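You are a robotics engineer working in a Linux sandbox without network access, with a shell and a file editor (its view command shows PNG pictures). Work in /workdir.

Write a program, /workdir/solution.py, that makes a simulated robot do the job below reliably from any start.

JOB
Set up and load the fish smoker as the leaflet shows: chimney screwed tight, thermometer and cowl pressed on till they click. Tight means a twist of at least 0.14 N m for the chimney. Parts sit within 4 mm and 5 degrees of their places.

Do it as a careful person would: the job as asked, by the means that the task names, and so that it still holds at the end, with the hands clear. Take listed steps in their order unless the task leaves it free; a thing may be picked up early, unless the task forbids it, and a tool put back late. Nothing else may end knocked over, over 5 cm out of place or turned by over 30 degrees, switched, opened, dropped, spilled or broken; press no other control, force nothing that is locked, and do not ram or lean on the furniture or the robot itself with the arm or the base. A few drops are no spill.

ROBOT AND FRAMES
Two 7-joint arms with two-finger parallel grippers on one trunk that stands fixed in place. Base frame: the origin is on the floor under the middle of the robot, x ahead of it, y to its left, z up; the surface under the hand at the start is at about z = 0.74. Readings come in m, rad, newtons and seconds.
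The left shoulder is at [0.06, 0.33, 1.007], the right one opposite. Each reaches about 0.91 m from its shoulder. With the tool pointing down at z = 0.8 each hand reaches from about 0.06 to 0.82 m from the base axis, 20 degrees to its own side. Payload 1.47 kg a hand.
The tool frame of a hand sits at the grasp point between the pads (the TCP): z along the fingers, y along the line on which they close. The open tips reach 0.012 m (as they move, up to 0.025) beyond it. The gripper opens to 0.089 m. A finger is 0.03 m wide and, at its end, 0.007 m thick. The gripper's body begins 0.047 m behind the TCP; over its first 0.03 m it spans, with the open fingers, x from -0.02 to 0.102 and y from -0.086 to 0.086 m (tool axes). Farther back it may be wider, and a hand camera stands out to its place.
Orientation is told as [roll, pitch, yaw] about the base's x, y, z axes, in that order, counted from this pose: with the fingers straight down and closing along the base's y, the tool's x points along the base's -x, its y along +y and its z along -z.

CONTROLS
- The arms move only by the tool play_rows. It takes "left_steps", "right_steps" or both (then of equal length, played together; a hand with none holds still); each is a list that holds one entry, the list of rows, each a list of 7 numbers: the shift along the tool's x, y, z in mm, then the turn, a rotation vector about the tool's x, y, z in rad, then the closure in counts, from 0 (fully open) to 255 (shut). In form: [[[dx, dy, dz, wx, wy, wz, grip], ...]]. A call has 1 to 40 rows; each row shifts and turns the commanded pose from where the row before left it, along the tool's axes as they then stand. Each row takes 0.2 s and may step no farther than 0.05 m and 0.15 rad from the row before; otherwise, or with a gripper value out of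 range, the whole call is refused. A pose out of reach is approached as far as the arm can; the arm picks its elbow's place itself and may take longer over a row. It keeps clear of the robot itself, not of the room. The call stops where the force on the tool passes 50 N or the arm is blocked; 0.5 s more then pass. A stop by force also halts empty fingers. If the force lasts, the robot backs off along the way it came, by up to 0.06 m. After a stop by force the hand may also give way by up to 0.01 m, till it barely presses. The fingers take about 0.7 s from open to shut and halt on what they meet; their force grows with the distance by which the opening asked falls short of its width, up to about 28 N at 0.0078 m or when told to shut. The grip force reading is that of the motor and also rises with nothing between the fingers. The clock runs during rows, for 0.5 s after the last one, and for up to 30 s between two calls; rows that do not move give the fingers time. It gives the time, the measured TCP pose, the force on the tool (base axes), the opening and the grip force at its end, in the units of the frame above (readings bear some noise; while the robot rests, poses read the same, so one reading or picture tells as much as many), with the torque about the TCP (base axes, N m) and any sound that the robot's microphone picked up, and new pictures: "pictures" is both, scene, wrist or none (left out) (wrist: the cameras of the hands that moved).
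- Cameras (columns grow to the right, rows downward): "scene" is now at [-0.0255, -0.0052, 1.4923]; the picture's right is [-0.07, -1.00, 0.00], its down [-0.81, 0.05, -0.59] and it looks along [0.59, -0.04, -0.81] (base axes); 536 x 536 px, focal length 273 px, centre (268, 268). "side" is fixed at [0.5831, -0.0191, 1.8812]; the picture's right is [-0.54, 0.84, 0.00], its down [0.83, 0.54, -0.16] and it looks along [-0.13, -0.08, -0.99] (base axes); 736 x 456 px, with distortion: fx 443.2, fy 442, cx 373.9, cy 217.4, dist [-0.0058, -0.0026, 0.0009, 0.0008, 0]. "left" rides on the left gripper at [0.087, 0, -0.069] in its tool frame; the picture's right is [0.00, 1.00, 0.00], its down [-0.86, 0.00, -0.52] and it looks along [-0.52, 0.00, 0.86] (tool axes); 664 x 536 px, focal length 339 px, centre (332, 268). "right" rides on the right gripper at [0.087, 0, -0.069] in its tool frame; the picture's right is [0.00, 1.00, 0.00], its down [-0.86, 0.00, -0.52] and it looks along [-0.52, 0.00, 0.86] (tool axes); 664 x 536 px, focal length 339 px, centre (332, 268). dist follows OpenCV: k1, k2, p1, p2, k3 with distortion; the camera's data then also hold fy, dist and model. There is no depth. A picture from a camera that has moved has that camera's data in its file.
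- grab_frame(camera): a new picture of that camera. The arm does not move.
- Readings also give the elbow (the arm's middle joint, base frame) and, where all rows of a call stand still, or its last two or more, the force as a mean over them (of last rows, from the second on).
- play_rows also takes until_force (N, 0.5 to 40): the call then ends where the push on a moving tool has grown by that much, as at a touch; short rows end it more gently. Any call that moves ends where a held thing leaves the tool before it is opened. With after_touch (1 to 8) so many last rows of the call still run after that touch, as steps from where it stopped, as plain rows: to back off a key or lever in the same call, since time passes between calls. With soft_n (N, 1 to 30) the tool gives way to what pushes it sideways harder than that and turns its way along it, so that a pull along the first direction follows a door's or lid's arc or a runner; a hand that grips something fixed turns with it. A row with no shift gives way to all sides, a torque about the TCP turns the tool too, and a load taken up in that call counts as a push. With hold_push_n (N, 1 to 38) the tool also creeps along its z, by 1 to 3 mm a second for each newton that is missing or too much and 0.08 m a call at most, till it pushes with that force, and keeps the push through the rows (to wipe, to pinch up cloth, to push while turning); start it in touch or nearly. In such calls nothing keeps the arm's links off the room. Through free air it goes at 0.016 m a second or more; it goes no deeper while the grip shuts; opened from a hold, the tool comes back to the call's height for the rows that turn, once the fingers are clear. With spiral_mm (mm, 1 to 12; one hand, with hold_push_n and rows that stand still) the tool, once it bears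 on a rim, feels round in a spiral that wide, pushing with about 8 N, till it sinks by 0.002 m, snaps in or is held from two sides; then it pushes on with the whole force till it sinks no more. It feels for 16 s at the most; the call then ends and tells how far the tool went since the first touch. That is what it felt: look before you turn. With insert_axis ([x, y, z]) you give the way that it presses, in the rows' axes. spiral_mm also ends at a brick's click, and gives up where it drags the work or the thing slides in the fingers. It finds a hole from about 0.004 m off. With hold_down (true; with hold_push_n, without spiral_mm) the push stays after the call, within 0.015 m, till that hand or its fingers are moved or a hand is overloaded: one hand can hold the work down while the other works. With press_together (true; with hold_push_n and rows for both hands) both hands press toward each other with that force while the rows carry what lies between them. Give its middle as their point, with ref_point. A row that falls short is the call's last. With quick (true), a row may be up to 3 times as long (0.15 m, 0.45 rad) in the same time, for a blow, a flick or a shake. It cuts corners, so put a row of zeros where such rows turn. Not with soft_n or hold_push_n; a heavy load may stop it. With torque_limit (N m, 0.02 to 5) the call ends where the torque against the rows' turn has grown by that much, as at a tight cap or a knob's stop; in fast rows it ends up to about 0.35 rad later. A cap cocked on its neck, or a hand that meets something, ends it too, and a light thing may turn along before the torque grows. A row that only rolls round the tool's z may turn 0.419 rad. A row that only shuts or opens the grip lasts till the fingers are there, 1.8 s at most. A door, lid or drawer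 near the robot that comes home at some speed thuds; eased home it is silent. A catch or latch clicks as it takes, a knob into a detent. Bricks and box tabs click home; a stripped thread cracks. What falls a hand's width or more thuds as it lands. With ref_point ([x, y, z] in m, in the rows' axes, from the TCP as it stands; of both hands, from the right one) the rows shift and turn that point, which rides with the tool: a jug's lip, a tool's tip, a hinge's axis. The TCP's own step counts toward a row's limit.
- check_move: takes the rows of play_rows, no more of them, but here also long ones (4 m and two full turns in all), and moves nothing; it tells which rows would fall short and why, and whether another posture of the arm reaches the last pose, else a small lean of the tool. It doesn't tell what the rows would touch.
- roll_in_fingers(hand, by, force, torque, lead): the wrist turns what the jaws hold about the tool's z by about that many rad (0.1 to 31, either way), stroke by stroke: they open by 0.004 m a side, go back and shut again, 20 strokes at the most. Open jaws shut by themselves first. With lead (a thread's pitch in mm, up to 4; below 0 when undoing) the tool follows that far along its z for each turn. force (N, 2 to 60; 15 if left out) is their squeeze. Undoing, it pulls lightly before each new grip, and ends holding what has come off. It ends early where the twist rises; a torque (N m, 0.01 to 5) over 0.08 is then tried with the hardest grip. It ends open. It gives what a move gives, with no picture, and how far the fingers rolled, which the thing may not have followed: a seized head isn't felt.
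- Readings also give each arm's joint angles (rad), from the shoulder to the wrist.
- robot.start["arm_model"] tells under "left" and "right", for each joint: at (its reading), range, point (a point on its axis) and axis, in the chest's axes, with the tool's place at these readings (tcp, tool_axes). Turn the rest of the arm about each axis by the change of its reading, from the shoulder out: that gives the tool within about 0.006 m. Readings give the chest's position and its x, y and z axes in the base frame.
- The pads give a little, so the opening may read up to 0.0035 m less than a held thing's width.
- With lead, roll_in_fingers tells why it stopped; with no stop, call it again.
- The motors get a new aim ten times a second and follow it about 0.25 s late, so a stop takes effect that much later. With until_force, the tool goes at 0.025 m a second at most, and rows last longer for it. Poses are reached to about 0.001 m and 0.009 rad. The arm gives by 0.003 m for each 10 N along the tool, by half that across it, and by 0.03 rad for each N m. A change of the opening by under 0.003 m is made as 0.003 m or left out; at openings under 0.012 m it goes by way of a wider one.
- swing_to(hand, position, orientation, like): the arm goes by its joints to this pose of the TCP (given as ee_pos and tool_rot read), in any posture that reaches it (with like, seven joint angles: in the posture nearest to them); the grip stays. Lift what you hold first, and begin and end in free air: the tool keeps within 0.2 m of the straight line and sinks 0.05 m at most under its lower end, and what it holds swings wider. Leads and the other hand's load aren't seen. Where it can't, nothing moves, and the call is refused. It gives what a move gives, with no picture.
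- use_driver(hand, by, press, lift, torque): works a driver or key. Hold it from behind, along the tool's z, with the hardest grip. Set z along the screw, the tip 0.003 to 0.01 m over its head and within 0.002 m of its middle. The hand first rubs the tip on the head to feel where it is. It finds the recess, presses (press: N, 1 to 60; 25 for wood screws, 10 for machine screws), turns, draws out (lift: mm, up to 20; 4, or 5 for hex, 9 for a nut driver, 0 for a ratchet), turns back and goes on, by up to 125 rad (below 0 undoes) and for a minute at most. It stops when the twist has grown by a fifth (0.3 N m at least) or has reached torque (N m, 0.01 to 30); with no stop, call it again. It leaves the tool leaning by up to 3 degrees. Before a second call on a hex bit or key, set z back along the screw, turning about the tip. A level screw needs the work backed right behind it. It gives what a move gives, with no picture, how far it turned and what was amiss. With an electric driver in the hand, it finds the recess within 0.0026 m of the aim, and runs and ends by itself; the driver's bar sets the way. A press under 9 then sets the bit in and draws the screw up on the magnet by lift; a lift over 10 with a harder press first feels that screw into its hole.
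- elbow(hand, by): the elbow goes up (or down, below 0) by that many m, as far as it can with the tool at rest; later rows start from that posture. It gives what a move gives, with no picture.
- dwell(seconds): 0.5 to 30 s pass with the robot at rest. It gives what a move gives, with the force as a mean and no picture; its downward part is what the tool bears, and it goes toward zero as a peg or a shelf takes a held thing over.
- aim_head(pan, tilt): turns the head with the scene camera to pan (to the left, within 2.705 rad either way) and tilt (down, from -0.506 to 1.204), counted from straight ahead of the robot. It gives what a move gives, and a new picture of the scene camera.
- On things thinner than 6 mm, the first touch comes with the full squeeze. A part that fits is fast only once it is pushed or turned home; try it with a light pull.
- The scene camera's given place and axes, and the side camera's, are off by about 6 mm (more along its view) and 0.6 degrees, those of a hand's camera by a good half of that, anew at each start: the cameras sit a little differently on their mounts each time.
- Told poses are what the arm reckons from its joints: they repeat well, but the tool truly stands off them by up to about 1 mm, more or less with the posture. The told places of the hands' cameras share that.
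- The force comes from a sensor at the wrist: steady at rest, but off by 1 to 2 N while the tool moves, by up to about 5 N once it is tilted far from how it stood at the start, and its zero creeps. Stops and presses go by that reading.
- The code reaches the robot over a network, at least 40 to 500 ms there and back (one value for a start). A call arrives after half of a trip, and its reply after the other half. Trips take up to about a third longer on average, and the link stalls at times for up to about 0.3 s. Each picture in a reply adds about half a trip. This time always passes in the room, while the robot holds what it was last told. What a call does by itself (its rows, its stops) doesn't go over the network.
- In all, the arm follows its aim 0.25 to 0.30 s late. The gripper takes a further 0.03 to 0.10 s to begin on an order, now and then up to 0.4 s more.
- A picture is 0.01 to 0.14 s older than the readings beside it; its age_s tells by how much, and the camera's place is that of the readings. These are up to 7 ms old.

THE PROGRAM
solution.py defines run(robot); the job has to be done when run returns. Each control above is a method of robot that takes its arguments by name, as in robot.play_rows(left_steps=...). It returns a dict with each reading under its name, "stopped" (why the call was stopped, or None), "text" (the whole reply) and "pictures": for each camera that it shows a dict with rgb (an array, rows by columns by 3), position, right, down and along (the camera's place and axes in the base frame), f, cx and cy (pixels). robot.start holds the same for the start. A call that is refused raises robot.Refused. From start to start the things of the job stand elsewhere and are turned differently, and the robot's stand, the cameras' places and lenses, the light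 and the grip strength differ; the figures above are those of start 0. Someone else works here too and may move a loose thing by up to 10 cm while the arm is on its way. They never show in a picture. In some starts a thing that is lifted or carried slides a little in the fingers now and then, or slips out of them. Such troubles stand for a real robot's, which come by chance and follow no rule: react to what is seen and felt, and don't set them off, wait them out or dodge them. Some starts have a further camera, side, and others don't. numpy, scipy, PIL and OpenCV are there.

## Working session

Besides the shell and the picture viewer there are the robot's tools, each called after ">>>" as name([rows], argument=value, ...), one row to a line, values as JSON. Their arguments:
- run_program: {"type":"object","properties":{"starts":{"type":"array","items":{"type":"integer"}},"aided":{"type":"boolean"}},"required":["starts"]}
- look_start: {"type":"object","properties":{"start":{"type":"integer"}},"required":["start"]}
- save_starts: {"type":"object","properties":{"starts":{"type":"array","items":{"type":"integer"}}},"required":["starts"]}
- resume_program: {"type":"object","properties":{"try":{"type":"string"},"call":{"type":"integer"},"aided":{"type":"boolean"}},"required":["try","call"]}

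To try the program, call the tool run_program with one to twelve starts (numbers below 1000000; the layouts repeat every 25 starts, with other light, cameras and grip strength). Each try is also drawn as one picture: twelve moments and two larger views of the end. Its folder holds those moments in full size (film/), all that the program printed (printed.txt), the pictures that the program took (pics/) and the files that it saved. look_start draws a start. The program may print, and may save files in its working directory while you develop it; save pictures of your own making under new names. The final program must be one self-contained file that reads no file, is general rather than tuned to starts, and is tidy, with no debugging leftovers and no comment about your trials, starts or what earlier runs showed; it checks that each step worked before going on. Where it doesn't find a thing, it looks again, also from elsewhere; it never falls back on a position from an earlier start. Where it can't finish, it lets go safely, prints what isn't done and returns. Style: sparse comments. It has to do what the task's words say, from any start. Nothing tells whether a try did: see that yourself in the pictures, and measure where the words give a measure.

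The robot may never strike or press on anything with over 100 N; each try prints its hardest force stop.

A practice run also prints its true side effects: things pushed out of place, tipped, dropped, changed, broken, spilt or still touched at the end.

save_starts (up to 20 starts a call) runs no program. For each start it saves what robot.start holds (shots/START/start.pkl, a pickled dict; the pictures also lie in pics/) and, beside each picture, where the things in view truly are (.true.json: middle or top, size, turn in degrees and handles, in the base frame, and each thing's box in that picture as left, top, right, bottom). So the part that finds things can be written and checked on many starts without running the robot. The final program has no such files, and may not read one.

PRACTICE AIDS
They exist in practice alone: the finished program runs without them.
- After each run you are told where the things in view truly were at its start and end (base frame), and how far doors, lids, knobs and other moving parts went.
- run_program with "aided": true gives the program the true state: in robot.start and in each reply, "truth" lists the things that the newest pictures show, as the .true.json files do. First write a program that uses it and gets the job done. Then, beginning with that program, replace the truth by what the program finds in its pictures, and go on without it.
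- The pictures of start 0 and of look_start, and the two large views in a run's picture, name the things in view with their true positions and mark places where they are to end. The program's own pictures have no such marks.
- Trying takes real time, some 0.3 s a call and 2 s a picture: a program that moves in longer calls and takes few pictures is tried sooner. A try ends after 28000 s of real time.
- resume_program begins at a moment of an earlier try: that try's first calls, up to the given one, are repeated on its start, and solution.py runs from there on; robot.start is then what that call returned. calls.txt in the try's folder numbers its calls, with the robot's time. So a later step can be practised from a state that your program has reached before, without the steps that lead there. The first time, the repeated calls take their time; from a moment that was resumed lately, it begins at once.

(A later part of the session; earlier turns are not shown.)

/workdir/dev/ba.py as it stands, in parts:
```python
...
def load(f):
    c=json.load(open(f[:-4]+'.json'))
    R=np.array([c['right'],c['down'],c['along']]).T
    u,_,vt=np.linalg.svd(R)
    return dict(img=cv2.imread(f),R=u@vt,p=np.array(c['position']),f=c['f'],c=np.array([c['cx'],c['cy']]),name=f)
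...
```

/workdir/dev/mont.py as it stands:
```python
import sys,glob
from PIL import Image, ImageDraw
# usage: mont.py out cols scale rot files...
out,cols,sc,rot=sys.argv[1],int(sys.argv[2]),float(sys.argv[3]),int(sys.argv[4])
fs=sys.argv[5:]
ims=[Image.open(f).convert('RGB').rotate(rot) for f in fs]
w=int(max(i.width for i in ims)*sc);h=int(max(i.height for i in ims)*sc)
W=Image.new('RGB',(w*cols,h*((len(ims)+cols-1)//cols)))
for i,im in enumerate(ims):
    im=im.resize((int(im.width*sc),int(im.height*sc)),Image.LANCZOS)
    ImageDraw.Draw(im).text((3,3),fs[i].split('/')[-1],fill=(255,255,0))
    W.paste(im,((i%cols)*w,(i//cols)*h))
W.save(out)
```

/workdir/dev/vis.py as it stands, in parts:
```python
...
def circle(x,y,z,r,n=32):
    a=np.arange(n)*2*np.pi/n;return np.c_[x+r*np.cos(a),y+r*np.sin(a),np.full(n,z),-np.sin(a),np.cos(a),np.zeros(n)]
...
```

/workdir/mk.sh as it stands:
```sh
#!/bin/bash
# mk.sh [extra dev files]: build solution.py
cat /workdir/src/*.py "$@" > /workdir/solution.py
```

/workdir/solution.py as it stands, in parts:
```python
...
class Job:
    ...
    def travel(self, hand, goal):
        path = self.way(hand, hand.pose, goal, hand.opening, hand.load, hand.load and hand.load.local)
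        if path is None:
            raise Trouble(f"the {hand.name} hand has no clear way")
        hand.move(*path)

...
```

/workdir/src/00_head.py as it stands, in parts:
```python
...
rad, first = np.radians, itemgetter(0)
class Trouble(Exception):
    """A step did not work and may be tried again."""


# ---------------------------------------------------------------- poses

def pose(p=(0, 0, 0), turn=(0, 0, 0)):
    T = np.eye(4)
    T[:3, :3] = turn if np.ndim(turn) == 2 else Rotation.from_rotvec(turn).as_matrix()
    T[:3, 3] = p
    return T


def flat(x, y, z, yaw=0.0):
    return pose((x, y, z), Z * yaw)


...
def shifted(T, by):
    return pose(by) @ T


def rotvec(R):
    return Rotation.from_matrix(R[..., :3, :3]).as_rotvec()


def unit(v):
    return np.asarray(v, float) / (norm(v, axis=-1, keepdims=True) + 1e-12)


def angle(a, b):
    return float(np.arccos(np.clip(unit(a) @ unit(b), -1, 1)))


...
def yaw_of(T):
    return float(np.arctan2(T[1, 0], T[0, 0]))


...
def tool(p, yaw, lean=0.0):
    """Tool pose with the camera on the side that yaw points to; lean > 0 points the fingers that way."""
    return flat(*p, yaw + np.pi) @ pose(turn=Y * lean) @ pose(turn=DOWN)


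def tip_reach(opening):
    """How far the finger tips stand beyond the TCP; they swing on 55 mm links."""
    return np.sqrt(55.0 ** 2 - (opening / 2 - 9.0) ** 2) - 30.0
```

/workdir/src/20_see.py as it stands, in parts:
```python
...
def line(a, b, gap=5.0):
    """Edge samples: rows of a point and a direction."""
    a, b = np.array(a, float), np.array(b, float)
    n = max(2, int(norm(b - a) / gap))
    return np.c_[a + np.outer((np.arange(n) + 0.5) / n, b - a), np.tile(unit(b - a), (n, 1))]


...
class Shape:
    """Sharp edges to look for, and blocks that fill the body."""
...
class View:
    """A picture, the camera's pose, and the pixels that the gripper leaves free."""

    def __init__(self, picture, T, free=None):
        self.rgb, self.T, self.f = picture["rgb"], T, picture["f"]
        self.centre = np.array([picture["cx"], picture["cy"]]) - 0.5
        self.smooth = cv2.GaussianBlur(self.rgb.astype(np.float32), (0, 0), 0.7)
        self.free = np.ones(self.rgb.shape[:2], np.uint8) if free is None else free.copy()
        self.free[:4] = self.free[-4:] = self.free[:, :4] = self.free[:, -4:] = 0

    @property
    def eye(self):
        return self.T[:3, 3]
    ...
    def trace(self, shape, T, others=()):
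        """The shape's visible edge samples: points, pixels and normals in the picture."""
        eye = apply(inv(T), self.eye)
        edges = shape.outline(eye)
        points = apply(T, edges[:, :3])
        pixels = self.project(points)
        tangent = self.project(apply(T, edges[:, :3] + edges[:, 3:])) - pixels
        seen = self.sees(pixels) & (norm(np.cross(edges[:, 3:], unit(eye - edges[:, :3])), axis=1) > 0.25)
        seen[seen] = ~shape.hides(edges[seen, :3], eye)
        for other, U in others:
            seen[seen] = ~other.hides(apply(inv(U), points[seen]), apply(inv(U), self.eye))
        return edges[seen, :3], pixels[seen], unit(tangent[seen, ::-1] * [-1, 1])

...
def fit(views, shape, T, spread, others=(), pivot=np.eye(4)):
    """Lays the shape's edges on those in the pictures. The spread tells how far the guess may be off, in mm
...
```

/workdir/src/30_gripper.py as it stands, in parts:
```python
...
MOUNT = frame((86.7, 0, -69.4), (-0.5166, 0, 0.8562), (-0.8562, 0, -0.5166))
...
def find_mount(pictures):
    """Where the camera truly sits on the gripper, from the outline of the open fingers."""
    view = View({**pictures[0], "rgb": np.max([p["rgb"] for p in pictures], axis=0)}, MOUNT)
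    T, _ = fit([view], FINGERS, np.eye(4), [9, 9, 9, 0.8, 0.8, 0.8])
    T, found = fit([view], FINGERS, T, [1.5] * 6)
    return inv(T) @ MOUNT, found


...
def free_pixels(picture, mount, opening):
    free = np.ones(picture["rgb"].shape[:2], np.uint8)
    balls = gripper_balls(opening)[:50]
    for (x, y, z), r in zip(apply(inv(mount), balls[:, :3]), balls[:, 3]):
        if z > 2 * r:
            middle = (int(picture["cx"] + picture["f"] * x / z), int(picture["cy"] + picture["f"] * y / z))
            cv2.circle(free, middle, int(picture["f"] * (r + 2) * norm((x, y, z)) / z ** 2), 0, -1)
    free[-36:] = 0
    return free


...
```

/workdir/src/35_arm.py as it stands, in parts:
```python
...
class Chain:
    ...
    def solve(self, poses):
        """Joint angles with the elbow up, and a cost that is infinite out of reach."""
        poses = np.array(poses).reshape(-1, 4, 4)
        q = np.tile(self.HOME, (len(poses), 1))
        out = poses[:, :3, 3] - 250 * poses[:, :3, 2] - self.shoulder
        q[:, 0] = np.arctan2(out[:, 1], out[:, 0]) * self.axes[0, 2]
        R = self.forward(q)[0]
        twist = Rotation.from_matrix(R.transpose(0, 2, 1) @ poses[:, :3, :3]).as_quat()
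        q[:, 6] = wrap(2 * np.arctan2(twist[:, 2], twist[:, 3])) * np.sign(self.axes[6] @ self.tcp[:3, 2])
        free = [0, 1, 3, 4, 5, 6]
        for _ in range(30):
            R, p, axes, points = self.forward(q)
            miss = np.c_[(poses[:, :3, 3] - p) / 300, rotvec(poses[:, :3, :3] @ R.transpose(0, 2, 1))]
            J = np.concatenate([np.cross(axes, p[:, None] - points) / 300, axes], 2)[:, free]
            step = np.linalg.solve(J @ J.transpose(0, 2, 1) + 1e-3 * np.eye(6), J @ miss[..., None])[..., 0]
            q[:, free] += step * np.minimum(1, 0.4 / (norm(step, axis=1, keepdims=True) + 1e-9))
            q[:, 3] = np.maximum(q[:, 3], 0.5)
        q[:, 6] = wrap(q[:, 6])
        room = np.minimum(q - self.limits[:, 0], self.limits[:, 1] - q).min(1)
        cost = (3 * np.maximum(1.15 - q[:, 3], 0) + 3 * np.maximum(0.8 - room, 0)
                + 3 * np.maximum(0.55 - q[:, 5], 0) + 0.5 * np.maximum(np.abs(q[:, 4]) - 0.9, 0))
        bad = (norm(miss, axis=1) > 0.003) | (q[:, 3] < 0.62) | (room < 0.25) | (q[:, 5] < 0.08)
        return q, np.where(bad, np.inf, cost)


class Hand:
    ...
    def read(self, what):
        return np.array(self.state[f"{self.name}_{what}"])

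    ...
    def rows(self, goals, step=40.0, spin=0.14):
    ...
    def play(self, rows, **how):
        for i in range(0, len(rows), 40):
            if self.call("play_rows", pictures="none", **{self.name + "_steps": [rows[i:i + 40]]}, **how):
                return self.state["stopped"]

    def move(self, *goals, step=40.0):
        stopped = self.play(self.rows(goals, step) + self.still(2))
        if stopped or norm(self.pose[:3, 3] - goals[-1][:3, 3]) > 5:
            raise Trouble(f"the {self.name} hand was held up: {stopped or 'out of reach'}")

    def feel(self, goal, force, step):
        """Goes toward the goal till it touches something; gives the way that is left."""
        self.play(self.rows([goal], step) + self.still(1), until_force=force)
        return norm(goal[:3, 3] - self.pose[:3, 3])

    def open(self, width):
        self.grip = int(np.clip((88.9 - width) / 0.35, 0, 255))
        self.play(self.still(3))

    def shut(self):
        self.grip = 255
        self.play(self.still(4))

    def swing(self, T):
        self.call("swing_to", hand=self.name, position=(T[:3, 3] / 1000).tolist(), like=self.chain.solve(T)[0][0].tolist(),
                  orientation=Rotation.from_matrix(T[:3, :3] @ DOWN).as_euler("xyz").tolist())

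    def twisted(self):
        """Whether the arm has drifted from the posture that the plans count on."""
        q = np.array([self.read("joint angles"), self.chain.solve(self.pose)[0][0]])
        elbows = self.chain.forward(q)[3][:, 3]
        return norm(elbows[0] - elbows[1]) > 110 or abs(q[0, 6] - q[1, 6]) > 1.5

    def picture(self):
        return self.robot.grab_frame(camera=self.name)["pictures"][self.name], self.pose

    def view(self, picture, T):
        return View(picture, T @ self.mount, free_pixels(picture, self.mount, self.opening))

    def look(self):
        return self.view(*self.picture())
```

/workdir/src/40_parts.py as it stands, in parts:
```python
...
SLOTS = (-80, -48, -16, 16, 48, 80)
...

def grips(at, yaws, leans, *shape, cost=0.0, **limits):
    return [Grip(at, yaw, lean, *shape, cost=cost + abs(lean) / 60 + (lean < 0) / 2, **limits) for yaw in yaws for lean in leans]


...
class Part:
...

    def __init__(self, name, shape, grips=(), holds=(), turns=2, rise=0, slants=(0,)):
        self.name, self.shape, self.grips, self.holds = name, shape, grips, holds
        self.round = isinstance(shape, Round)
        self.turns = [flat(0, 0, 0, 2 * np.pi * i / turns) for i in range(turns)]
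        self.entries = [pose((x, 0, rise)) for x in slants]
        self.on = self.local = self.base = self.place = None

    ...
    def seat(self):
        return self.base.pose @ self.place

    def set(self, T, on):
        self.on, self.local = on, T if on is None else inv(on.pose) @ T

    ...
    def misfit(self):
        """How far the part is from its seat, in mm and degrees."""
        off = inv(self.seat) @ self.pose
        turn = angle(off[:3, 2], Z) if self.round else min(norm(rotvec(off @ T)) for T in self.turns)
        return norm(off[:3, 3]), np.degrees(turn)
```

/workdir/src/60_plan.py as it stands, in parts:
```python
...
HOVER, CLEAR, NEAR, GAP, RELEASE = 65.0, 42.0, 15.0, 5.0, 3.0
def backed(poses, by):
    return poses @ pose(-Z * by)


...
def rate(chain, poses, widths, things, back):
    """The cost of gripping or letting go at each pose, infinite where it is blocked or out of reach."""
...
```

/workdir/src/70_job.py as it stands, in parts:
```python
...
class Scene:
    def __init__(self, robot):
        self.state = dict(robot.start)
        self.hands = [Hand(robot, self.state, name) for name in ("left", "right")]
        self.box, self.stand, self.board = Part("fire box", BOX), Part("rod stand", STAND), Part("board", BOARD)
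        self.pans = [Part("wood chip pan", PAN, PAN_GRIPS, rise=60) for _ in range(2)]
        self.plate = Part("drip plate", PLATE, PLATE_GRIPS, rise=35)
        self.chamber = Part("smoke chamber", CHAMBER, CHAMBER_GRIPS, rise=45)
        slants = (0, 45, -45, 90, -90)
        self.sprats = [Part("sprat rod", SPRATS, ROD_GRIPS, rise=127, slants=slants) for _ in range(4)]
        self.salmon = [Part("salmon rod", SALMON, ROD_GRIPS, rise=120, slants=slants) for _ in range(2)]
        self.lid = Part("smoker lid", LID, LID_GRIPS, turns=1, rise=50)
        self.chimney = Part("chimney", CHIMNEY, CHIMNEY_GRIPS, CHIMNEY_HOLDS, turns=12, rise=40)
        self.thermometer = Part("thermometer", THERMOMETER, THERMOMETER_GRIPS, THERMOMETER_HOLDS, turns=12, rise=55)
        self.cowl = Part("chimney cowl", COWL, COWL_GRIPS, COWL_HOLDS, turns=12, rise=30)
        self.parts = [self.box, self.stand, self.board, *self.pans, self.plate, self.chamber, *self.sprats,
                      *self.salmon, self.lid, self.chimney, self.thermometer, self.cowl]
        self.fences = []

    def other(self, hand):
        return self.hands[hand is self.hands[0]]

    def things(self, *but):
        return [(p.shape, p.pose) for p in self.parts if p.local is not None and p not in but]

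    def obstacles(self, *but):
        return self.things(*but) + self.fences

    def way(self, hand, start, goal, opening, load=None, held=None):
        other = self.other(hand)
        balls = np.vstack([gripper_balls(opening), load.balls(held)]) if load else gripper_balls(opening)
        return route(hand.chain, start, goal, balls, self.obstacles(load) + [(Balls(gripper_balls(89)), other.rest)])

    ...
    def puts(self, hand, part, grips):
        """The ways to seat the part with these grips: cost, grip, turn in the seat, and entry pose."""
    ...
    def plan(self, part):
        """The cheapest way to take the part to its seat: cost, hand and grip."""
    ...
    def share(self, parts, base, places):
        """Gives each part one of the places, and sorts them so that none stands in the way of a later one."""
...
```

```bash
cd /workdir; sed -i 's/(q\[:, 3\] < 0.62)/(q[:, 3] < 0.56)/; s/np.maximum(q\[:, 3\], 0.5)/np.maximum(q[:, 3], 0.45)/; s/cost = (3 \* np.maximum(1.15 - q\[:, 3\], 0)/cost = (10 * np.maximum(1.2 - q[:, 3], 0) ** 2/' src/35_arm.py
cat > src/80_work.py <<'E'


# ---------------------------------------------------------------- picking and placing

FOUND = 0.33


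class Worker(Scene):
    def travel(self, hand, goal):
        path = self.way(hand, hand.pose, goal, hand.opening, hand.load, hand.load and hand.load.local)
        if path is None:
            raise Trouble(f"the {hand.name} hand has no clear way")
        hand.move(*path)

    def park(self, hand):
        if norm(hand.pose - hand.rest) > 5:
            try:
                self.travel(hand, hand.rest)
            except Trouble:
                inward = unit((hand.chain.shoulder - hand.pose[:3, 3]) * [1, 1, 0])
                up = shifted(hand.pose, Z * max(0, 1100 - hand.pose[2, 3]))
                hand.play(hand.rows([shifted(hand.pose, 40 * Z), shifted(up, 60 * inward)]))
        if norm(hand.pose - hand.rest) > 5 or hand.twisted():
            hand.swing(hand.rest)

    def use(self, hand):
        self.park(self.other(hand))
        if hand.twisted():
            self.park(hand)

    def refit(self, part, views, spread):
        T, score = fit(views, part.shape, part.pose, spread, self.things(part))
        self.log("fit", part, views, T, score)
        if score < FOUND:
            raise Missing(part)
        part.set(T, part.on)

    def refit_held(self, hand, views):
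        part = hand.load
        middle = inv(part.local) @ pose(Z * (tip_reach(hand.opening) - 8))
        T, score = fit(views, part.shape, part.pose, (4, 0.7, 4, 1, 6, 1), self.things(part), middle)
        self.log("held", part, views, T, score)
        if score < FOUND:
            raise Trouble(f"the {part.name} does not sit in the fingers as it should")
        part.set(T, hand)

    def inspect(self, hand, part, hover):
        """Measures the part from beside the hover pose and from that pose."""
        asides = np.array([shifted(hover @ pose(v), 15 * Z) for v in (40 * Y, -40 * Y, -40 * X, 40 * X)])
        cost = rate(hand.chain, asides, [hand.opening] * 4, self.obstacles(), 0)
        views = []
        for T in [asides[cost.argmin()]] * int(cost.min() < np.inf) + [hover]:
            self.travel(hand, T)
            views.append(hand.look())
        self.refit(part, views, part.spread)

    def grasp(self, hand, part, grip):
        goal = part.pose @ grip.pose
        hand.move(backed(goal, 40))
        if hand.feel(goal, 6, 4) > 2.5:
            hand.move(backed(goal, HOVER))
            raise Trouble(f"the fingers met something at the {part.name}")
        hand.shut()
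        self.log("grip", part, hand)
        if not -4.5 < hand.opening - grip.width < 2.5:
            self.let_go(hand, grip.width + 2 * GAP)
            raise Missing(part)
        hand.load = part
        part.set(hand.pose @ inv(grip.pose), hand)

    def let_go(self, hand, width):
        hand.open(width)
        hand.load = None
        hand.move(backed(hand.pose, CLEAR))

    def pick(self, part):
        measured = None
        for _ in range(4):
            _, hand, grip = self.plan(part)
            if hand is None:
                raise Trouble(f"no grip takes the {part.name} to its place")
            self.use(hand)
            hand.open(grip.width + 2 * GAP)
            hover = backed(part.pose @ grip.pose, HOVER)
            if measured is hand:
                self.travel(hand, hover)
                self.grasp(hand, part, grip)
                return hand
            self.inspect(hand, part, hover)
            measured = hand
        raise Trouble(f"no hand suits the {part.name}")

    def bring(self, hand):
        """Carries the load to just above its seat, measuring both on the way."""
        part = hand.load
        ways = self.puts(hand, part, [Held(hand)])
        for _, _, turn, entry in ways:
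            if self.way(hand, hand.pose, entry @ turn @ inv(part.local), hand.opening, part, part.local):
                break
        else:
            raise Trouble(f"the {part.name} has no way to its place")
        above = inv(part.seat) @ entry
        self.travel(hand, entry @ turn @ inv(part.local))
        views = []
        for stop in (above, pose(NEAR * Z)):
            if views:
                hand.move(*[part.seat @ T @ turn @ inv(part.local) for T in (above, stop)], step=20)
            views.append(hand.look())
            self.refit_held(hand, views[-1:])
            self.refit(part.base, views, (4, 4, 1.5, 0.5, 0.5, 2))
        return part.seat @ turn @ inv(part.local)

    def lower(self, hand, goal):
        """Lowers the load till it rests, and tries to either side where it catches on an edge."""
        part = hand.load
        for x, y in ((0, 0), (1.5, 0), (-1.5, 0), (0, 1.5), (0, -1.5)):
            aim = shifted(goal, part.seat[:3, :3] @ (x, y, 0))
            hand.move(shifted(aim, (NEAR - 3) * Z))
            hand.feel(shifted(aim, -6 * Z), 6, 1.2)
            self.log("down", part, hand, goal)
            if hand.pose[2, 3] - goal[2, 3] < 2.5:
                return
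        raise Trouble(f"the {part.name} does not go down into its place")

    def put(self, hand):
        part = hand.load
        self.lower(hand, self.bring(hand))
        part.set(part.pose, part.base)
        self.let_go(hand, hand.opening + 2 * RELEASE + 2)
        views = [hand.look()]
        self.refit(part, views, (3, 3, 2, 2, 2, 3))
        self.log("misfit", part, part.misfit())
E
python - <<'E'
p='/workdir/src/00_head.py';s=open(p).read()
s=s.replace('''    """A step did not work and may be tried again."""
''','''    """A step did not work and may be tried again."""


class Missing(Trouble):
    def __init__(self, part):
        super().__init__(f"the {part.name} is not where it was")
        self.part = part
''')
open(p,'w').write(s)
p='/workdir/src/40_parts.py';s=open(p).read()
s=s.replace('''def grips(''','''class Held:
    """The grip that a hand has on its load."""

    def __init__(self, hand):
        self.pose, self.width = inv(hand.load.local), hand.opening


def grips(''')
s=s.replace("slants=(0,)):","slants=(0,), spread=(6, 6, 2, 1, 1, 5)):").replace("        self.round =","        self.spread = spread\n        self.round =")
open(p,'w').write(s)
p='/workdir/src/70_job.py';s=open(p).read()
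s=s.replace('PLATE_GRIPS, rise=35)','PLATE_GRIPS, rise=35, spread=(6, 6, 5, 8, 8, 5))')
open(p,'w').write(s)
E
cat > dev/dbg.py <<'E'


# ---------------------------------------------------------------- dev
import pickle,time
np.set_printoptions(precision=1,suppress=True,linewidth=200)
def _delta(A,B):
    D=inv(A)@B;return np.r_[D[:3,3],np.degrees(rotvec(D))]
_N=[0]
def _draw(tag,views,items):
    ims=[]
    for v in views:
        im=cv2.resize(v.rgb,None,fx=1.5,fy=1.5,interpolation=cv2.INTER_CUBIC)
        for k,p in enumerate(items(v)):
            for q in (p+0.5)*1.5-0.5: cv2.circle(im,tuple(np.round(q*8).astype(int)),8,[(255,0,0),(0,255,0)][k%2],-1,cv2.LINE_AA,3)
        ims.append(im)
    cv2.imwrite(f'f{_N[0]:03d}_{tag}.jpg',np.hstack(ims)[:,:,::-1],[1,85])
def _log(self,kind,part,*a):
    n=part.name.split()[-1] if 'rod' not in part.name else part.name.split()[0];t=f"{self.state['time']:.0f}"
    if kind in('fit','held'):
        views,T,score=a;_N[0]+=1
        print(t,_N[0],kind,n,_delta(part.pose,T),round(score,2))
        _draw(kind+'_'+n,views[-2:],lambda v:[v.trace(part.shape,T,self.things(part))[1]])
        with open('fits.pkl','ab') as f: pickle.dump((_N[0],kind,part.name,part.pose,T,score,[(cv2.imencode('.png',v.rgb)[1],v.T,v.f,v.centre,np.packbits(v.free)) for v in views],[(p.name,p.pose) for p in self.parts if p.local is not None and p is not part]),f)
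    elif kind=='grip':
        h=a[0];print(t,'grip',n,h.name,round(h.opening,1),h.read('grasp_force'),'lean',round(np.degrees(angle(h.pose[:3,2],-Z))),h.read('force'),h.read('joint angles'))
    elif kind=='down':
        h,g=a;print(t,'down',n,h.pose[:3,3]-g[:3,3],h.read('force'),(self.state['stopped'] or '')[:40])
    else: print(t,kind,n,*[np.array(x) if isinstance(x,tuple) else x for x in a])
Worker.log=_log
def _truth(J,truth,only=None):
    P={}
    for u in truth:
        n=u['name'];c=np.array(u['centre'])*1000;y=rad(u['yaw']);z=u['foot_top_z'][0]*1000
        if n in('thermometer','chimney','chimney cowl'): T=pose(c,Z*y)@pose(turn=Y*rad(u['tilt']))
        elif 'rod' in n and n!='rod stand': T=flat(c[0],c[1],840.5,y)
        elif n=='drip plate': T=flat(c[0],c[1],c[2]-13,y)
        else: T=flat(c[0],c[1],z,y)
        if not any(norm(T-U)<3 for U in P.get(n,[])): P.setdefault(n,[]).append(T)
    for p in J.parts:
        if P.get(p.name) and (only is None or p in only): p.set(P[p.name].pop(0),None)
    R=J.sprats+J.salmon;c=np.mean([r.pose[:3,3] for r in R],0)
    J.stand.set(flat(c[0],c[1],740,yaw_of(R[0].pose)),None)
    x,y=J.box.pose[:2,3]
    J.fences=[(Shape([line((0,0,0),(1,0,0))],[[[0,-330,-50],[200,330,290]]]),pose((x+125,y,740),Y*np.arctan(0.45))),
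            (Shape([line((0,0,0),(1,0,0))],[[[-900,-200,0],[900,0,900]]]),pose((x,y-550,740)))]
def _calibrate(J,robot):
    for h in J.hands:
        P=[robot.start['pictures'][h.name]];h.swing(tool((420,h.side*300,1080),0));P.append(h.picture()[0]);h.swing(h.rest);P.append(h.picture()[0])
        h.mount,s=find_mount(P);print(h.name,_delta(MOUNT,h.mount),round(s,2))
E
cat > dev/x2.py <<'E'
def run(robot):
    J=Worker(robot);_calibrate(J,robot);_truth(J,robot.start['truth'])
    def do(p,base=None,place=None):
        if base: p.base,p.place=base,place
        J.put(J.pick(p))
    for p in J.share(J.pans,J.box,[flat(31,0,7),flat(-31,0,7)]): do(p)
    do(J.plate,J.box,flat(0,0,37.4));do(J.chamber,J.box,flat(0,0,45))
    for R,ix in((J.sprats,(0,2,3,5)),(J.salmon,(1,4))):
        for r in J.share(R,J.chamber,[flat(SLOTS[i],0,101.5) for i in ix]): do(r)
    do(J.lid,J.chamber,flat(0,0,130,0 if J.chamber.pose[:2,0]@[-0.3,-1]>0 else np.pi))
E
./mk.sh dev/dbg.py dev/x2.py; python -c "import solution"
```

```text
(no output)
```

>>> run_program(starts=[10], aided=true)

```text
start 10: the program crashed; ended at 63 s after 32 calls; force stops 0; side effects: fs pan1 is still touched; picture: runs/012_start10/film.png
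truly, at the start (base frame, m): fire box middle [0.527, -0.091, 0.767], turned -101.0 degrees; drip plate middle [0.433, 0.294, 0.765], turned -105.0 degrees; smoke chamber middle [0.621, -0.407, 0.811], turned -90.0 degrees; wood chip pan middle [0.397, 0.123, 0.755], turned -90.0 degrees; wood chip pan middle [0.489, 0.142, 0.755], turned 90.0 degrees; sprat rod middle [0.604, 0.306, 0.81], turned -90.0 degrees; salmon rod middle [0.604, 0.142, 0.814], turned -90.0 degrees; sprat rod middle [0.604, 0.265, 0.81], turned -90.0 degrees; sprat rod middle [0.604, 0.224, 0.81], turned -90.0 degrees; salmon rod middle [0.604, 0.101, 0.814], turned -90.0 degrees; sprat rod middle [0.604, 0.183, 0.81], turned -90.0 degrees; smoker lid middle [0.449, -0.406, 0.764], turned -90.0 degrees; thermometer middle [0.376, -0.022, 0.778], turned -90.0 degrees; chimney middle [0.376, -0.09, 0.778], turned -90.0 degrees; chimney cowl middle [0.337, -0.193, 0.761], turned -143.0 degrees; fittings holder middle [0.376, -0.09, 0.763], turned -90.0 degrees
truly, at the end (base frame, m): fire box middle [0.527, -0.091, 0.767], turned -101.0 degrees; drip plate middle [0.433, 0.294, 0.765], turned -105.0 degrees; smoke chamber middle [0.621, -0.407, 0.811], turned -90.0 degrees; wood chip pan middle [0.397, 0.123, 0.755], turned -90.0 degrees; wood chip pan middle [0.531, -0.06, 0.761], turned -101.0 degrees; sprat rod middle [0.604, 0.306, 0.81], turned -90.0 degrees; salmon rod middle [0.604, 0.142, 0.814], turned -90.0 degrees; sprat rod middle [0.604, 0.265, 0.81], turned -90.0 degrees; sprat rod middle [0.604, 0.224, 0.81], turned -90.0 degrees; salmon rod middle [0.604, 0.101, 0.814], turned -90.0 degrees; sprat rod middle [0.604, 0.183, 0.81], turned -90.0 degrees; smoker lid middle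 [0.449, -0.406, 0.764], turned -90.0 degrees; thermometer middle [0.376, -0.022, 0.778], turned -90.0 degrees; chimney middle [0.376, -0.09, 0.778], turned -90.0 degrees; chimney cowl middle [0.337, -0.193, 0.761], turned -143.0 degrees; fittings holder middle [0.376, -0.09, 0.763], turned -90.0 degrees
left [ 0.3 -1.1 -7.5 -0.1  0.1 -0.4] 0.81
right [ 0.8  0.9  2.8 -0.1 -0.3 -0.5] 0.86
22 1 fit pan [ 0.2  1.9  0.7  0.8  0.7 -0.2] 0.61
32 grip pan right 50.0 27.0 lean 1 [0.  0.1 0.2] [ 0.5  0.9  0.4  1.4 -0.4  1.  -2.1]
39 2 held pan [ 0.1 -1.5 -0.5 -1.5 -0.6  0.1] 0.74
39 3 fit box [-0.2 -1.4 -0.9 -0.2 -0.1  0.4] 0.73
41 4 held pan [ 0.  -0.5 -0.4 -0.4  0.1 -0.1] 0.86
41 5 fit box [-0.   0.1 -0.   0.  -0.  -0. ] 0.65
46 down pan [ 0.7 -0.2  3.2] [0.6 0.2 0.2] stopped in row 12 (right hand): the forc
50 down pan [-0.  -1.   3.1] [0.  0.4 1. ] stopped in row 12 (right hand): the forc
54 down pan [-0.2  0.9  3.2] [-0.1 -0.2  1.1] stopped in row 11 (right hand): the forc
58 down pan [1.5 0.6 3.1] [0.1 0.4 0.5] stopped in row 13 (right hand): the forc
63 down pan [-0.9 -0.1  3.1] [ 0.  -0.2  0.5] stopped in row 12 (right hand): the forc
Traceback (most recent call last):
  File "solution.py", line 1008, in run
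    for p in J.share(J.pans,J.box,[flat(31,0,7),flat(-31,0,7)]): do(p)
                                                                 ~~^^^
  File "solution.py", line 1007, in do
    J.put(J.pick(p))
    ~~~~~^^^^^^^^^^^
  File "solution.py", line 948, in put
    self.lower(hand, self.bring(hand))
    ~~~~~~~~~~^^^^^^^^^^^^^^^^^^^^^^^^
  File "solution.py", line 944, in lower
    raise Trouble(f"the {part.name} does not go down into its place")
<run_path>.Trouble: the wood chip pan does not go down into its place
```

```bash
cd /workdir; ls runs/012_start10 runs/012_start10/film; python dev/mont.py /tmp/a.png 2 0.8 0 runs/012_start10/f00[2345]*.jpg; tail -5 runs/012_start10/calls.txt | cut -c1-400
```

```text
runs/012_start10:
calls.txt
f001_fit_pan.jpg
f002_held_pan.jpg
f003_fit_box.jpg
f004_held_pan.jpg
f005_fit_box.jpg
film
film.png
fits.pkl
pics
printed.txt
solution.py

runs/012_start10/film:
00_0s.png
01_5s.png
02_11s.png
03_20s.png
04_26s.png
05_32s.png
06_32s.png
07_39s.png
08_46s.png
09_51s.png
10_58s.png
11_63s.png
28 54.1 s play_rows
29 55.3 s play_rows
30 58.5 s play_rows
31 59.7 s play_rows
32 62.8 s play_rows
```

View /tmp/a.png

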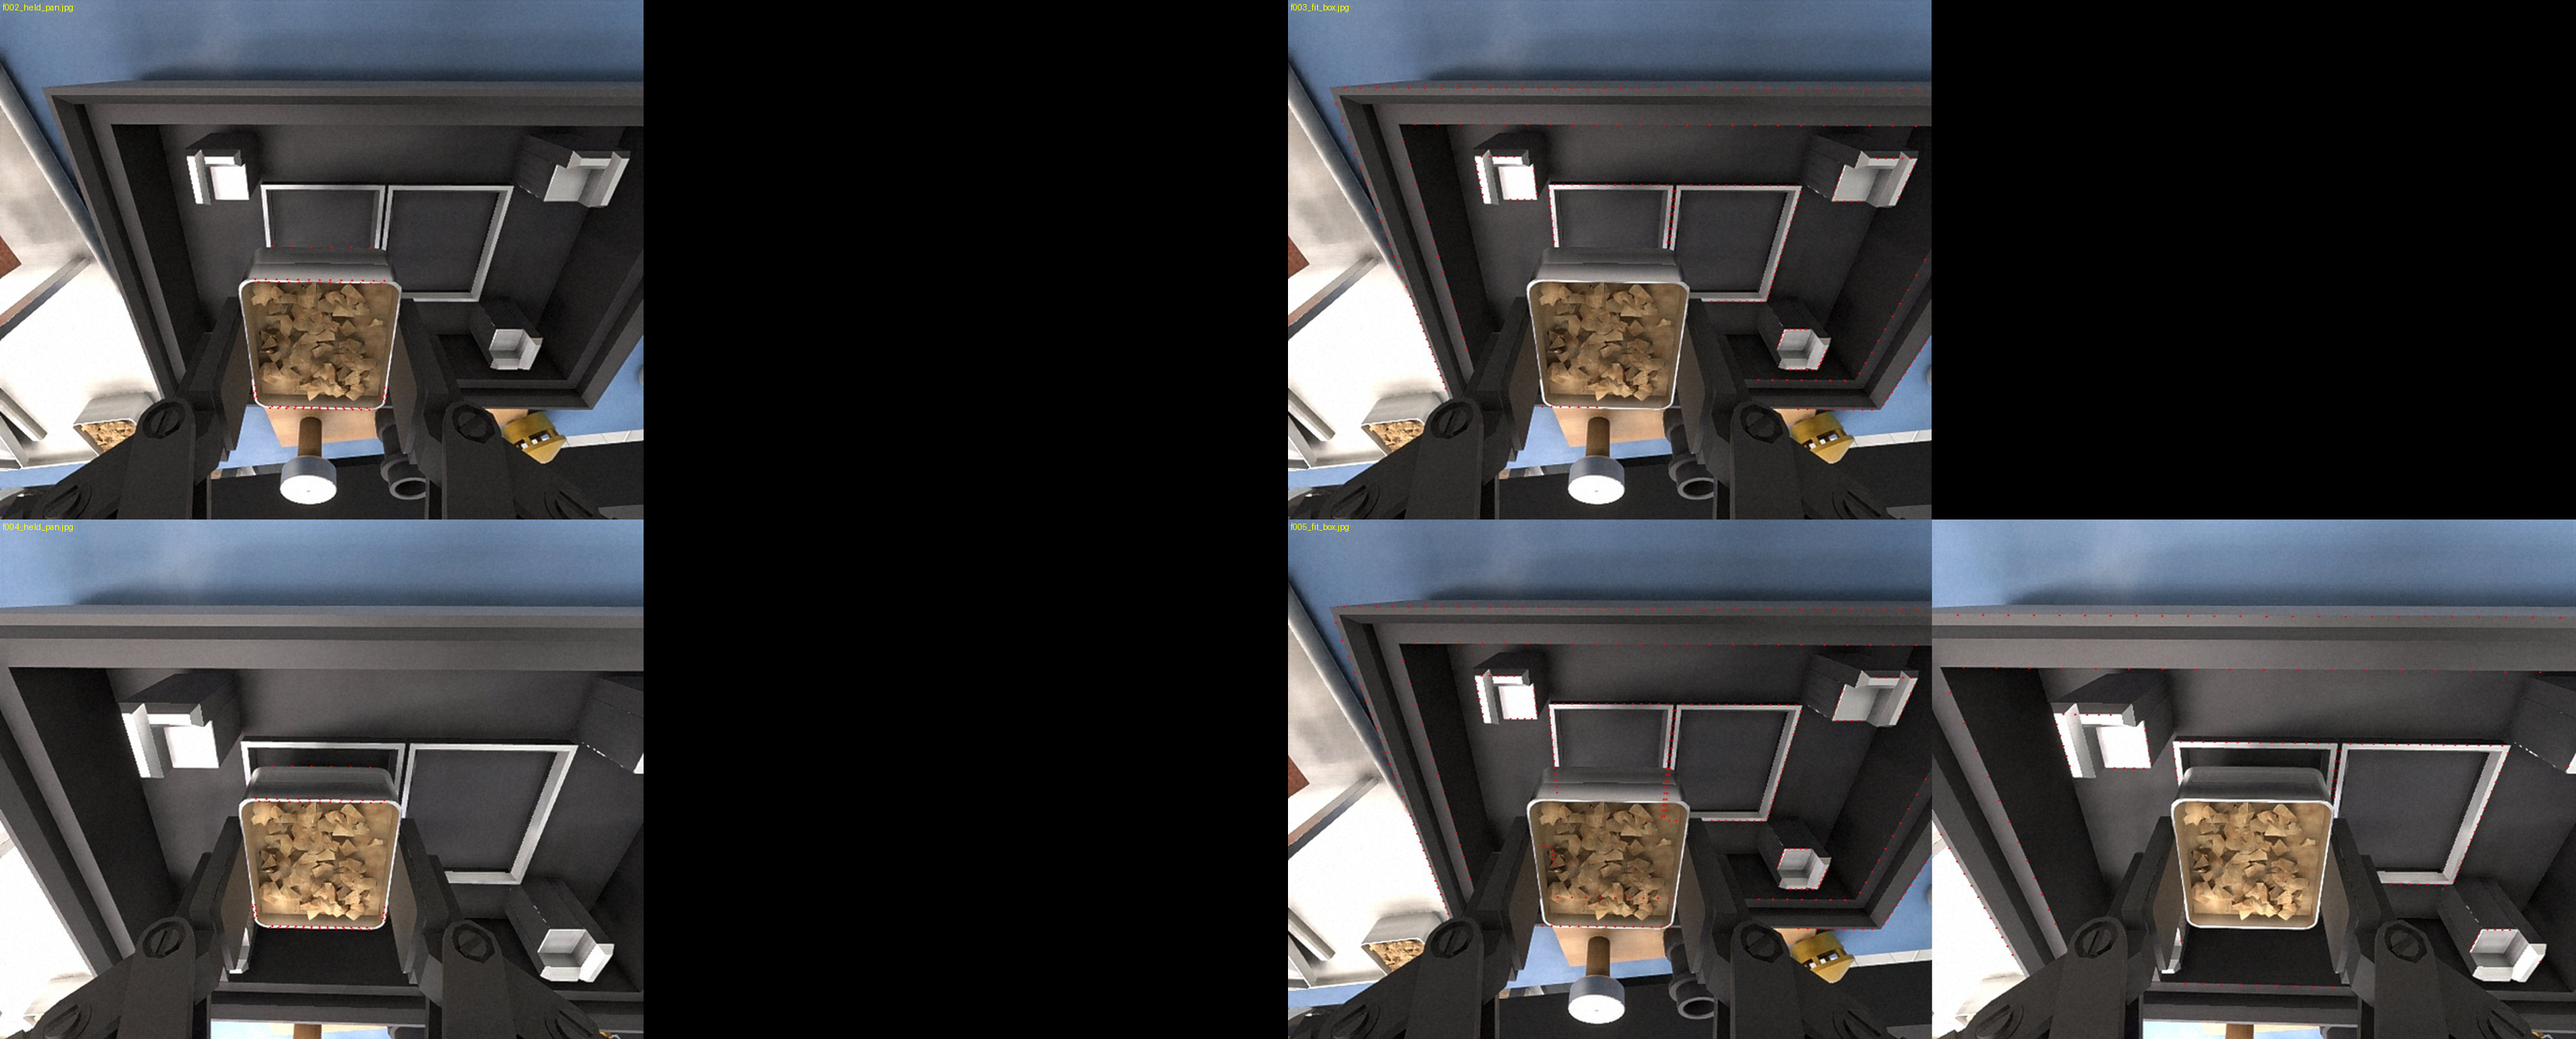

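```bash
cd /workdir; python - <<'E'
p='/workdir/src/20_see.py';s=open(p).read()
s=s.replace('''    """A picture, the camera's pose, and the pixels that the gripper leaves free."""

    def __init__(self, picture, T, free=None):
        self.rgb, self.T, self.f = picture["rgb"], T, picture["f"]''','''    """A picture, the camera's pose, the pixels that the gripper leaves free, and what it held (shape, pose)."""

    def __init__(self, picture, T, free=None, loads=()):
        self.rgb, self.T, self.f, self.loads = picture["rgb"], T, picture["f"], loads''')
s=s.replace("        for other, U in others:\n","        for other, U in [*others, *[load for load in self.loads if load[0] is not shape]]:\n")
open(p,'w').write(s)
p='/workdir/src/35_arm.py';s=open(p).read()
s=s.replace('''        return View(picture, T @ self.mount, free_pixels(picture, self.mount, self.opening))''','''        loads = [(self.load.shape, self.load.pose)] if self.load else []
        return View(picture, T @ self.mount, free_pixels(picture, self.mount, self.opening), loads)''')
open(p,'w').write(s)
p='/workdir/src/80_work.py';s=open(p).read()
s=s.replace("T, score = fit(views, part.shape, part.pose, spread, self.things(part))","T, score = fit(views, part.shape, part.pose, spread, self.things(part, *[h.load for h in self.hands]))")
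s=s.replace("(4, 0.7, 4, 1, 6, 1)","(4, 0.15, 4, 0.4, 6, 0.4)").replace("goal[2, 3] < 2.5","goal[2, 3] < 6")
open(p,'w').write(s)
p='/workdir/src/30_gripper.py';s=open(p).read()
s=s.replace("(r + 2) * norm((x, y, z)) / z ** 2","(r + 1.5) / z")
open(p,'w').write(s)
E
sed -i 's/flat(31,0,7),flat(-31,0,7)/flat(31,0,9.5),flat(-31,0,9.5)/' dev/x2.py; sed -i 's/^def _draw(tag,views,items):/def _draw(tag,views,items):\n    views=views[-1:]/' dev/dbg.py; ./mk.sh dev/dbg.py dev/x2.py
```

```text
(no output)
```

>>> run_program(starts=[10], aided=true)

```text
start 10: the program crashed; ended at 154 s after 89 calls; force stops 0; side effects: fs chamber is still touched; picture: runs/013_start10/film.png
truly, at the start (base frame, m): fire box middle [0.527, -0.091, 0.767], turned -101.0 degrees; drip plate middle [0.433, 0.294, 0.765], turned -105.0 degrees; smoke chamber middle [0.621, -0.407, 0.811], turned -90.0 degrees; wood chip pan middle [0.397, 0.123, 0.755], turned -90.0 degrees; wood chip pan middle [0.489, 0.142, 0.755], turned 90.0 degrees; sprat rod middle [0.604, 0.306, 0.81], turned -90.0 degrees; salmon rod middle [0.604, 0.142, 0.814], turned -90.0 degrees; sprat rod middle [0.604, 0.265, 0.81], turned -90.0 degrees; sprat rod middle [0.604, 0.224, 0.81], turned -90.0 degrees; salmon rod middle [0.604, 0.101, 0.814], turned -90.0 degrees; sprat rod middle [0.604, 0.183, 0.81], turned -90.0 degrees; smoker lid middle [0.449, -0.406, 0.764], turned -90.0 degrees; thermometer middle [0.376, -0.022, 0.778], turned -90.0 degrees; chimney middle [0.376, -0.09, 0.778], turned -90.0 degrees; chimney cowl middle [0.337, -0.193, 0.761], turned -143.0 degrees; fittings holder middle [0.376, -0.09, 0.763], turned -90.0 degrees
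truly, at the end (base frame, m): fire box middle [0.527, -0.091, 0.767], turned -101.0 degrees; drip plate middle [0.528, -0.09, 0.791], turned -101.0 degrees; smoke chamber middle [0.528, -0.098, 0.861], turned -100.0 degrees; wood chip pan middle [0.522, -0.12, 0.76], turned 79.0 degrees; wood chip pan middle [0.533, -0.06, 0.76], turned -101.0 degrees; sprat rod middle [0.604, 0.306, 0.81], turned -90.0 degrees; salmon rod middle [0.604, 0.142, 0.814], turned -90.0 degrees; sprat rod middle [0.604, 0.265, 0.81], turned -90.0 degrees; sprat rod middle [0.604, 0.224, 0.81], turned -90.0 degrees; salmon rod middle [0.604, 0.101, 0.814], turned -90.0 degrees; sprat rod middle [0.604, 0.183, 0.81], turned -90.0 degrees; smoker lid middle [0.449, -0.406, 0.764], turned -90.0 degrees; thermometer middle [0.376, -0.022, 0.778], turned -90.0 degrees; chimney middle [0.376, -0.09, 0.778], turned -90.0 degrees; chimney cowl middle [0.337, -0.193, 0.761], turned -143.0 degrees; fittings holder middle [0.376, -0.09, 0.763], turned -90.0 degrees
0.  -1.6 -0.1] 0.76
74 9 fit box [-0.6  0.3  0.1  0.2  0.1  0.1] 0.74
76 10 held pan [-0.3  0.   0.2  0.1  0.2  0. ] 0.78
76 11 fit box [ 0.1  0.1  0.1  0.1  0.  -0. ] 0.66
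81 down pan [1.  0.5 0.6] [-0.1  0.3  0.7] stopped in row 15 (right hand): the forc
84 12 fit pan [ 0.9 -0.3 -0.7  0.  -0.9 -0. ] 0.74
84 misfit pan [2. 1.]
94 13 fit plate [ 0.  -1.9 -1.  -0.5  0.4  0.2] 0.73
103 grip plate right 8.0 27.3 lean 15 [ 0.2  0.7 -0.2] [ 0.8  1.   0.4  1.3 -0.3  0.7 -0.2]
108 14 held plate [ 1.4  0.   1.5 -0.2  0.3  0. ] 0.71
108 15 fit box [ 0.6  1.2 -1.9 -0.  -0.4  0. ] 0.7
110 16 held plate [-0.6 -0.   0.   0.  -0.   0. ] 0.69
110 17 fit box [ 0.2 -1.1  1.9 -0.5  0.  -0. ] 0.65
115 down plate [1.1 0.7 1.4] [ 0.5  0.9 -0.3] stopped in row 14 (right hand): the forc
118 18 fit plate [-0.2 -0.1  0.2 -0.7 -0.1 -0. ] 0.74
118 misfit plate [2.2 0.6]
125 19 fit chamber [-3.3 -0.9 -1.5 -0.2 -0.2 -0.2] 0.63
134 grip chamber right 2.8 24.6 lean 0 [-0.8  0.6 -0.3] [-0.4  0.2  0.3  2.1 -0.1  0.9 -1.7]
138 20 held chamber [ 8.7 -3.  -4.1 -1.5 -4.1  0. ] 0.52
138 21 fit box [ 1.1 -0.2 -0.5 -0.9 -0.   0.1] 0.43
140 22 held chamber [-12.3  -0.7   0.3  -0.2   5.6   0.1] 0.61
140 23 fit box [ 2.5  2.  -2.8  0.8 -0.  -0.2] 0.45
143 down chamber [-0.5  0.  11.7] [-0.9  1.1 -3.9] stopped in row 4 (right hand): the force
146 down chamber [-0.2 -1.  12.1] [-2.2  0.6 -3. ] stopped in row 3 (right hand): the force
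148 down chamber [-1.1  1.2 11.3] [-2.2  0.4 -3.4] stopped in row 4 (right hand): the force
151 down chamber [ 1.1  0.4 12.8] [-3.8 -0.3 -2.1] stopped in row 5 (right hand): the force
154 down chamber [-0.6 -0.1 12.1] [-3.5 -0.7 -2.4] stopped in row 4 (right hand): the force
Traceback (most recent call last):
  File "solution.py", line 1011, in run
    do(J.plate,J.box,flat(0,0,37.4));do(J.chamber,J.box,flat(0,0,45))
                                     ~~^^^^^^^^^^^^^^^^^^^^^^^^^^^^^^
  File "solution.py", line 1009, in do
    J.put(J.pick(p))
    ~~~~~^^^^^^^^^^^
  File "solution.py", line 949, in put
    self.lower(hand, self.bring(hand))
    ~~~~~~~~~~^^^^^^^^^^^^^^^^^^^^^^^^
  File "solution.py", line 945, in lower
    raise Trouble(f"the {part.name} does not go down into its place")
<run_path>.Trouble: the smoke chamber does not go down into its place
```

```bash
cd /workdir; R=runs/013_start10; head -16 $R/printed.txt; python dev/mont.py /tmp/a.png 3 0.65 0 $R/f01[459]*.jpg $R/f02[023]*.jpg; cat $R/calls.txt | sed -n 60,80p | tr '\n' ';'
```

```text
left [ 0.2 -1.1 -7.5 -0.1  0.2 -0.4] 0.82
right [ 0.8  0.9  2.8 -0.1 -0.3 -0.5] 0.86
23 1 fit pan [-0.   0.5 -0.4 -1.   0.8 -0.1] 0.63
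32 grip pan right 50.0 26.7 lean 1 [0.1 0.2 0.1] [ 0.5  0.8  0.4  1.4 -0.4  0.9 -2.1]
39 2 held pan [-0.1 -0.3 -4.9 -0.3 -0.1  0.1] 0.7
39 3 fit box [-0.  -1.7 -1.1 -0.3 -0.   0.4] 0.73
42 4 held pan [ 0.   0.4 -0.2  0.8 -0.  -0. ] 0.84
42 5 fit box [-0.1  0.2  0.   0.1  0.1 -0.1] 0.67
47 down pan [0.8 0.8 0.7] [0.4 0.3 0.2] stopped in row 15 (right hand): the forc
50 6 fit pan [ 0.4 -0.   0.6  0.1  0.   0. ] 0.76
50 misfit pan [1.4 0.3]
58 7 fit pan [-0.5 -1.2 -0.6  0.   0.7  0.2] 0.62
67 grip pan right 60.0 27.0 lean 1 [0.3 0.  0.4] [ 0.7  0.6  0.3  1.9 -0.2  0.7 -0.5]
74 8 held pan [ 1.1  0.1 -0.1  0.  -1.6 -0.1] 0.76
74 9 fit box [-0.6  0.3  0.1  0.2  0.1  0.1] 0.74
76 10 held pan [-0.3  0.   0.2  0.1  0.2  0. ] 0.78
60 110.0 s grab_frame;61 111.5 s play_rows;62 114.9 s play_rows;63 116.4 s play_rows;64 117.9 s play_rows;65 118.0 s grab_frame;66 119.5 s play_rows;67 123.0 s play_rows;68 123.1 s grab_frame;69 125.0 s play_rows;70 125.1 s grab_frame;71 126.7 s play_rows;72 128.4 s play_rows;73 129.7 s play_rows;74 132.5 s play_rows;75 134.2 s play_rows;76 138.2 s play_rows;77 138.3 s grab_frame;78 140.1 s play_rows;79 140.2 s grab_frame;80 141.7 s play_rows;
```

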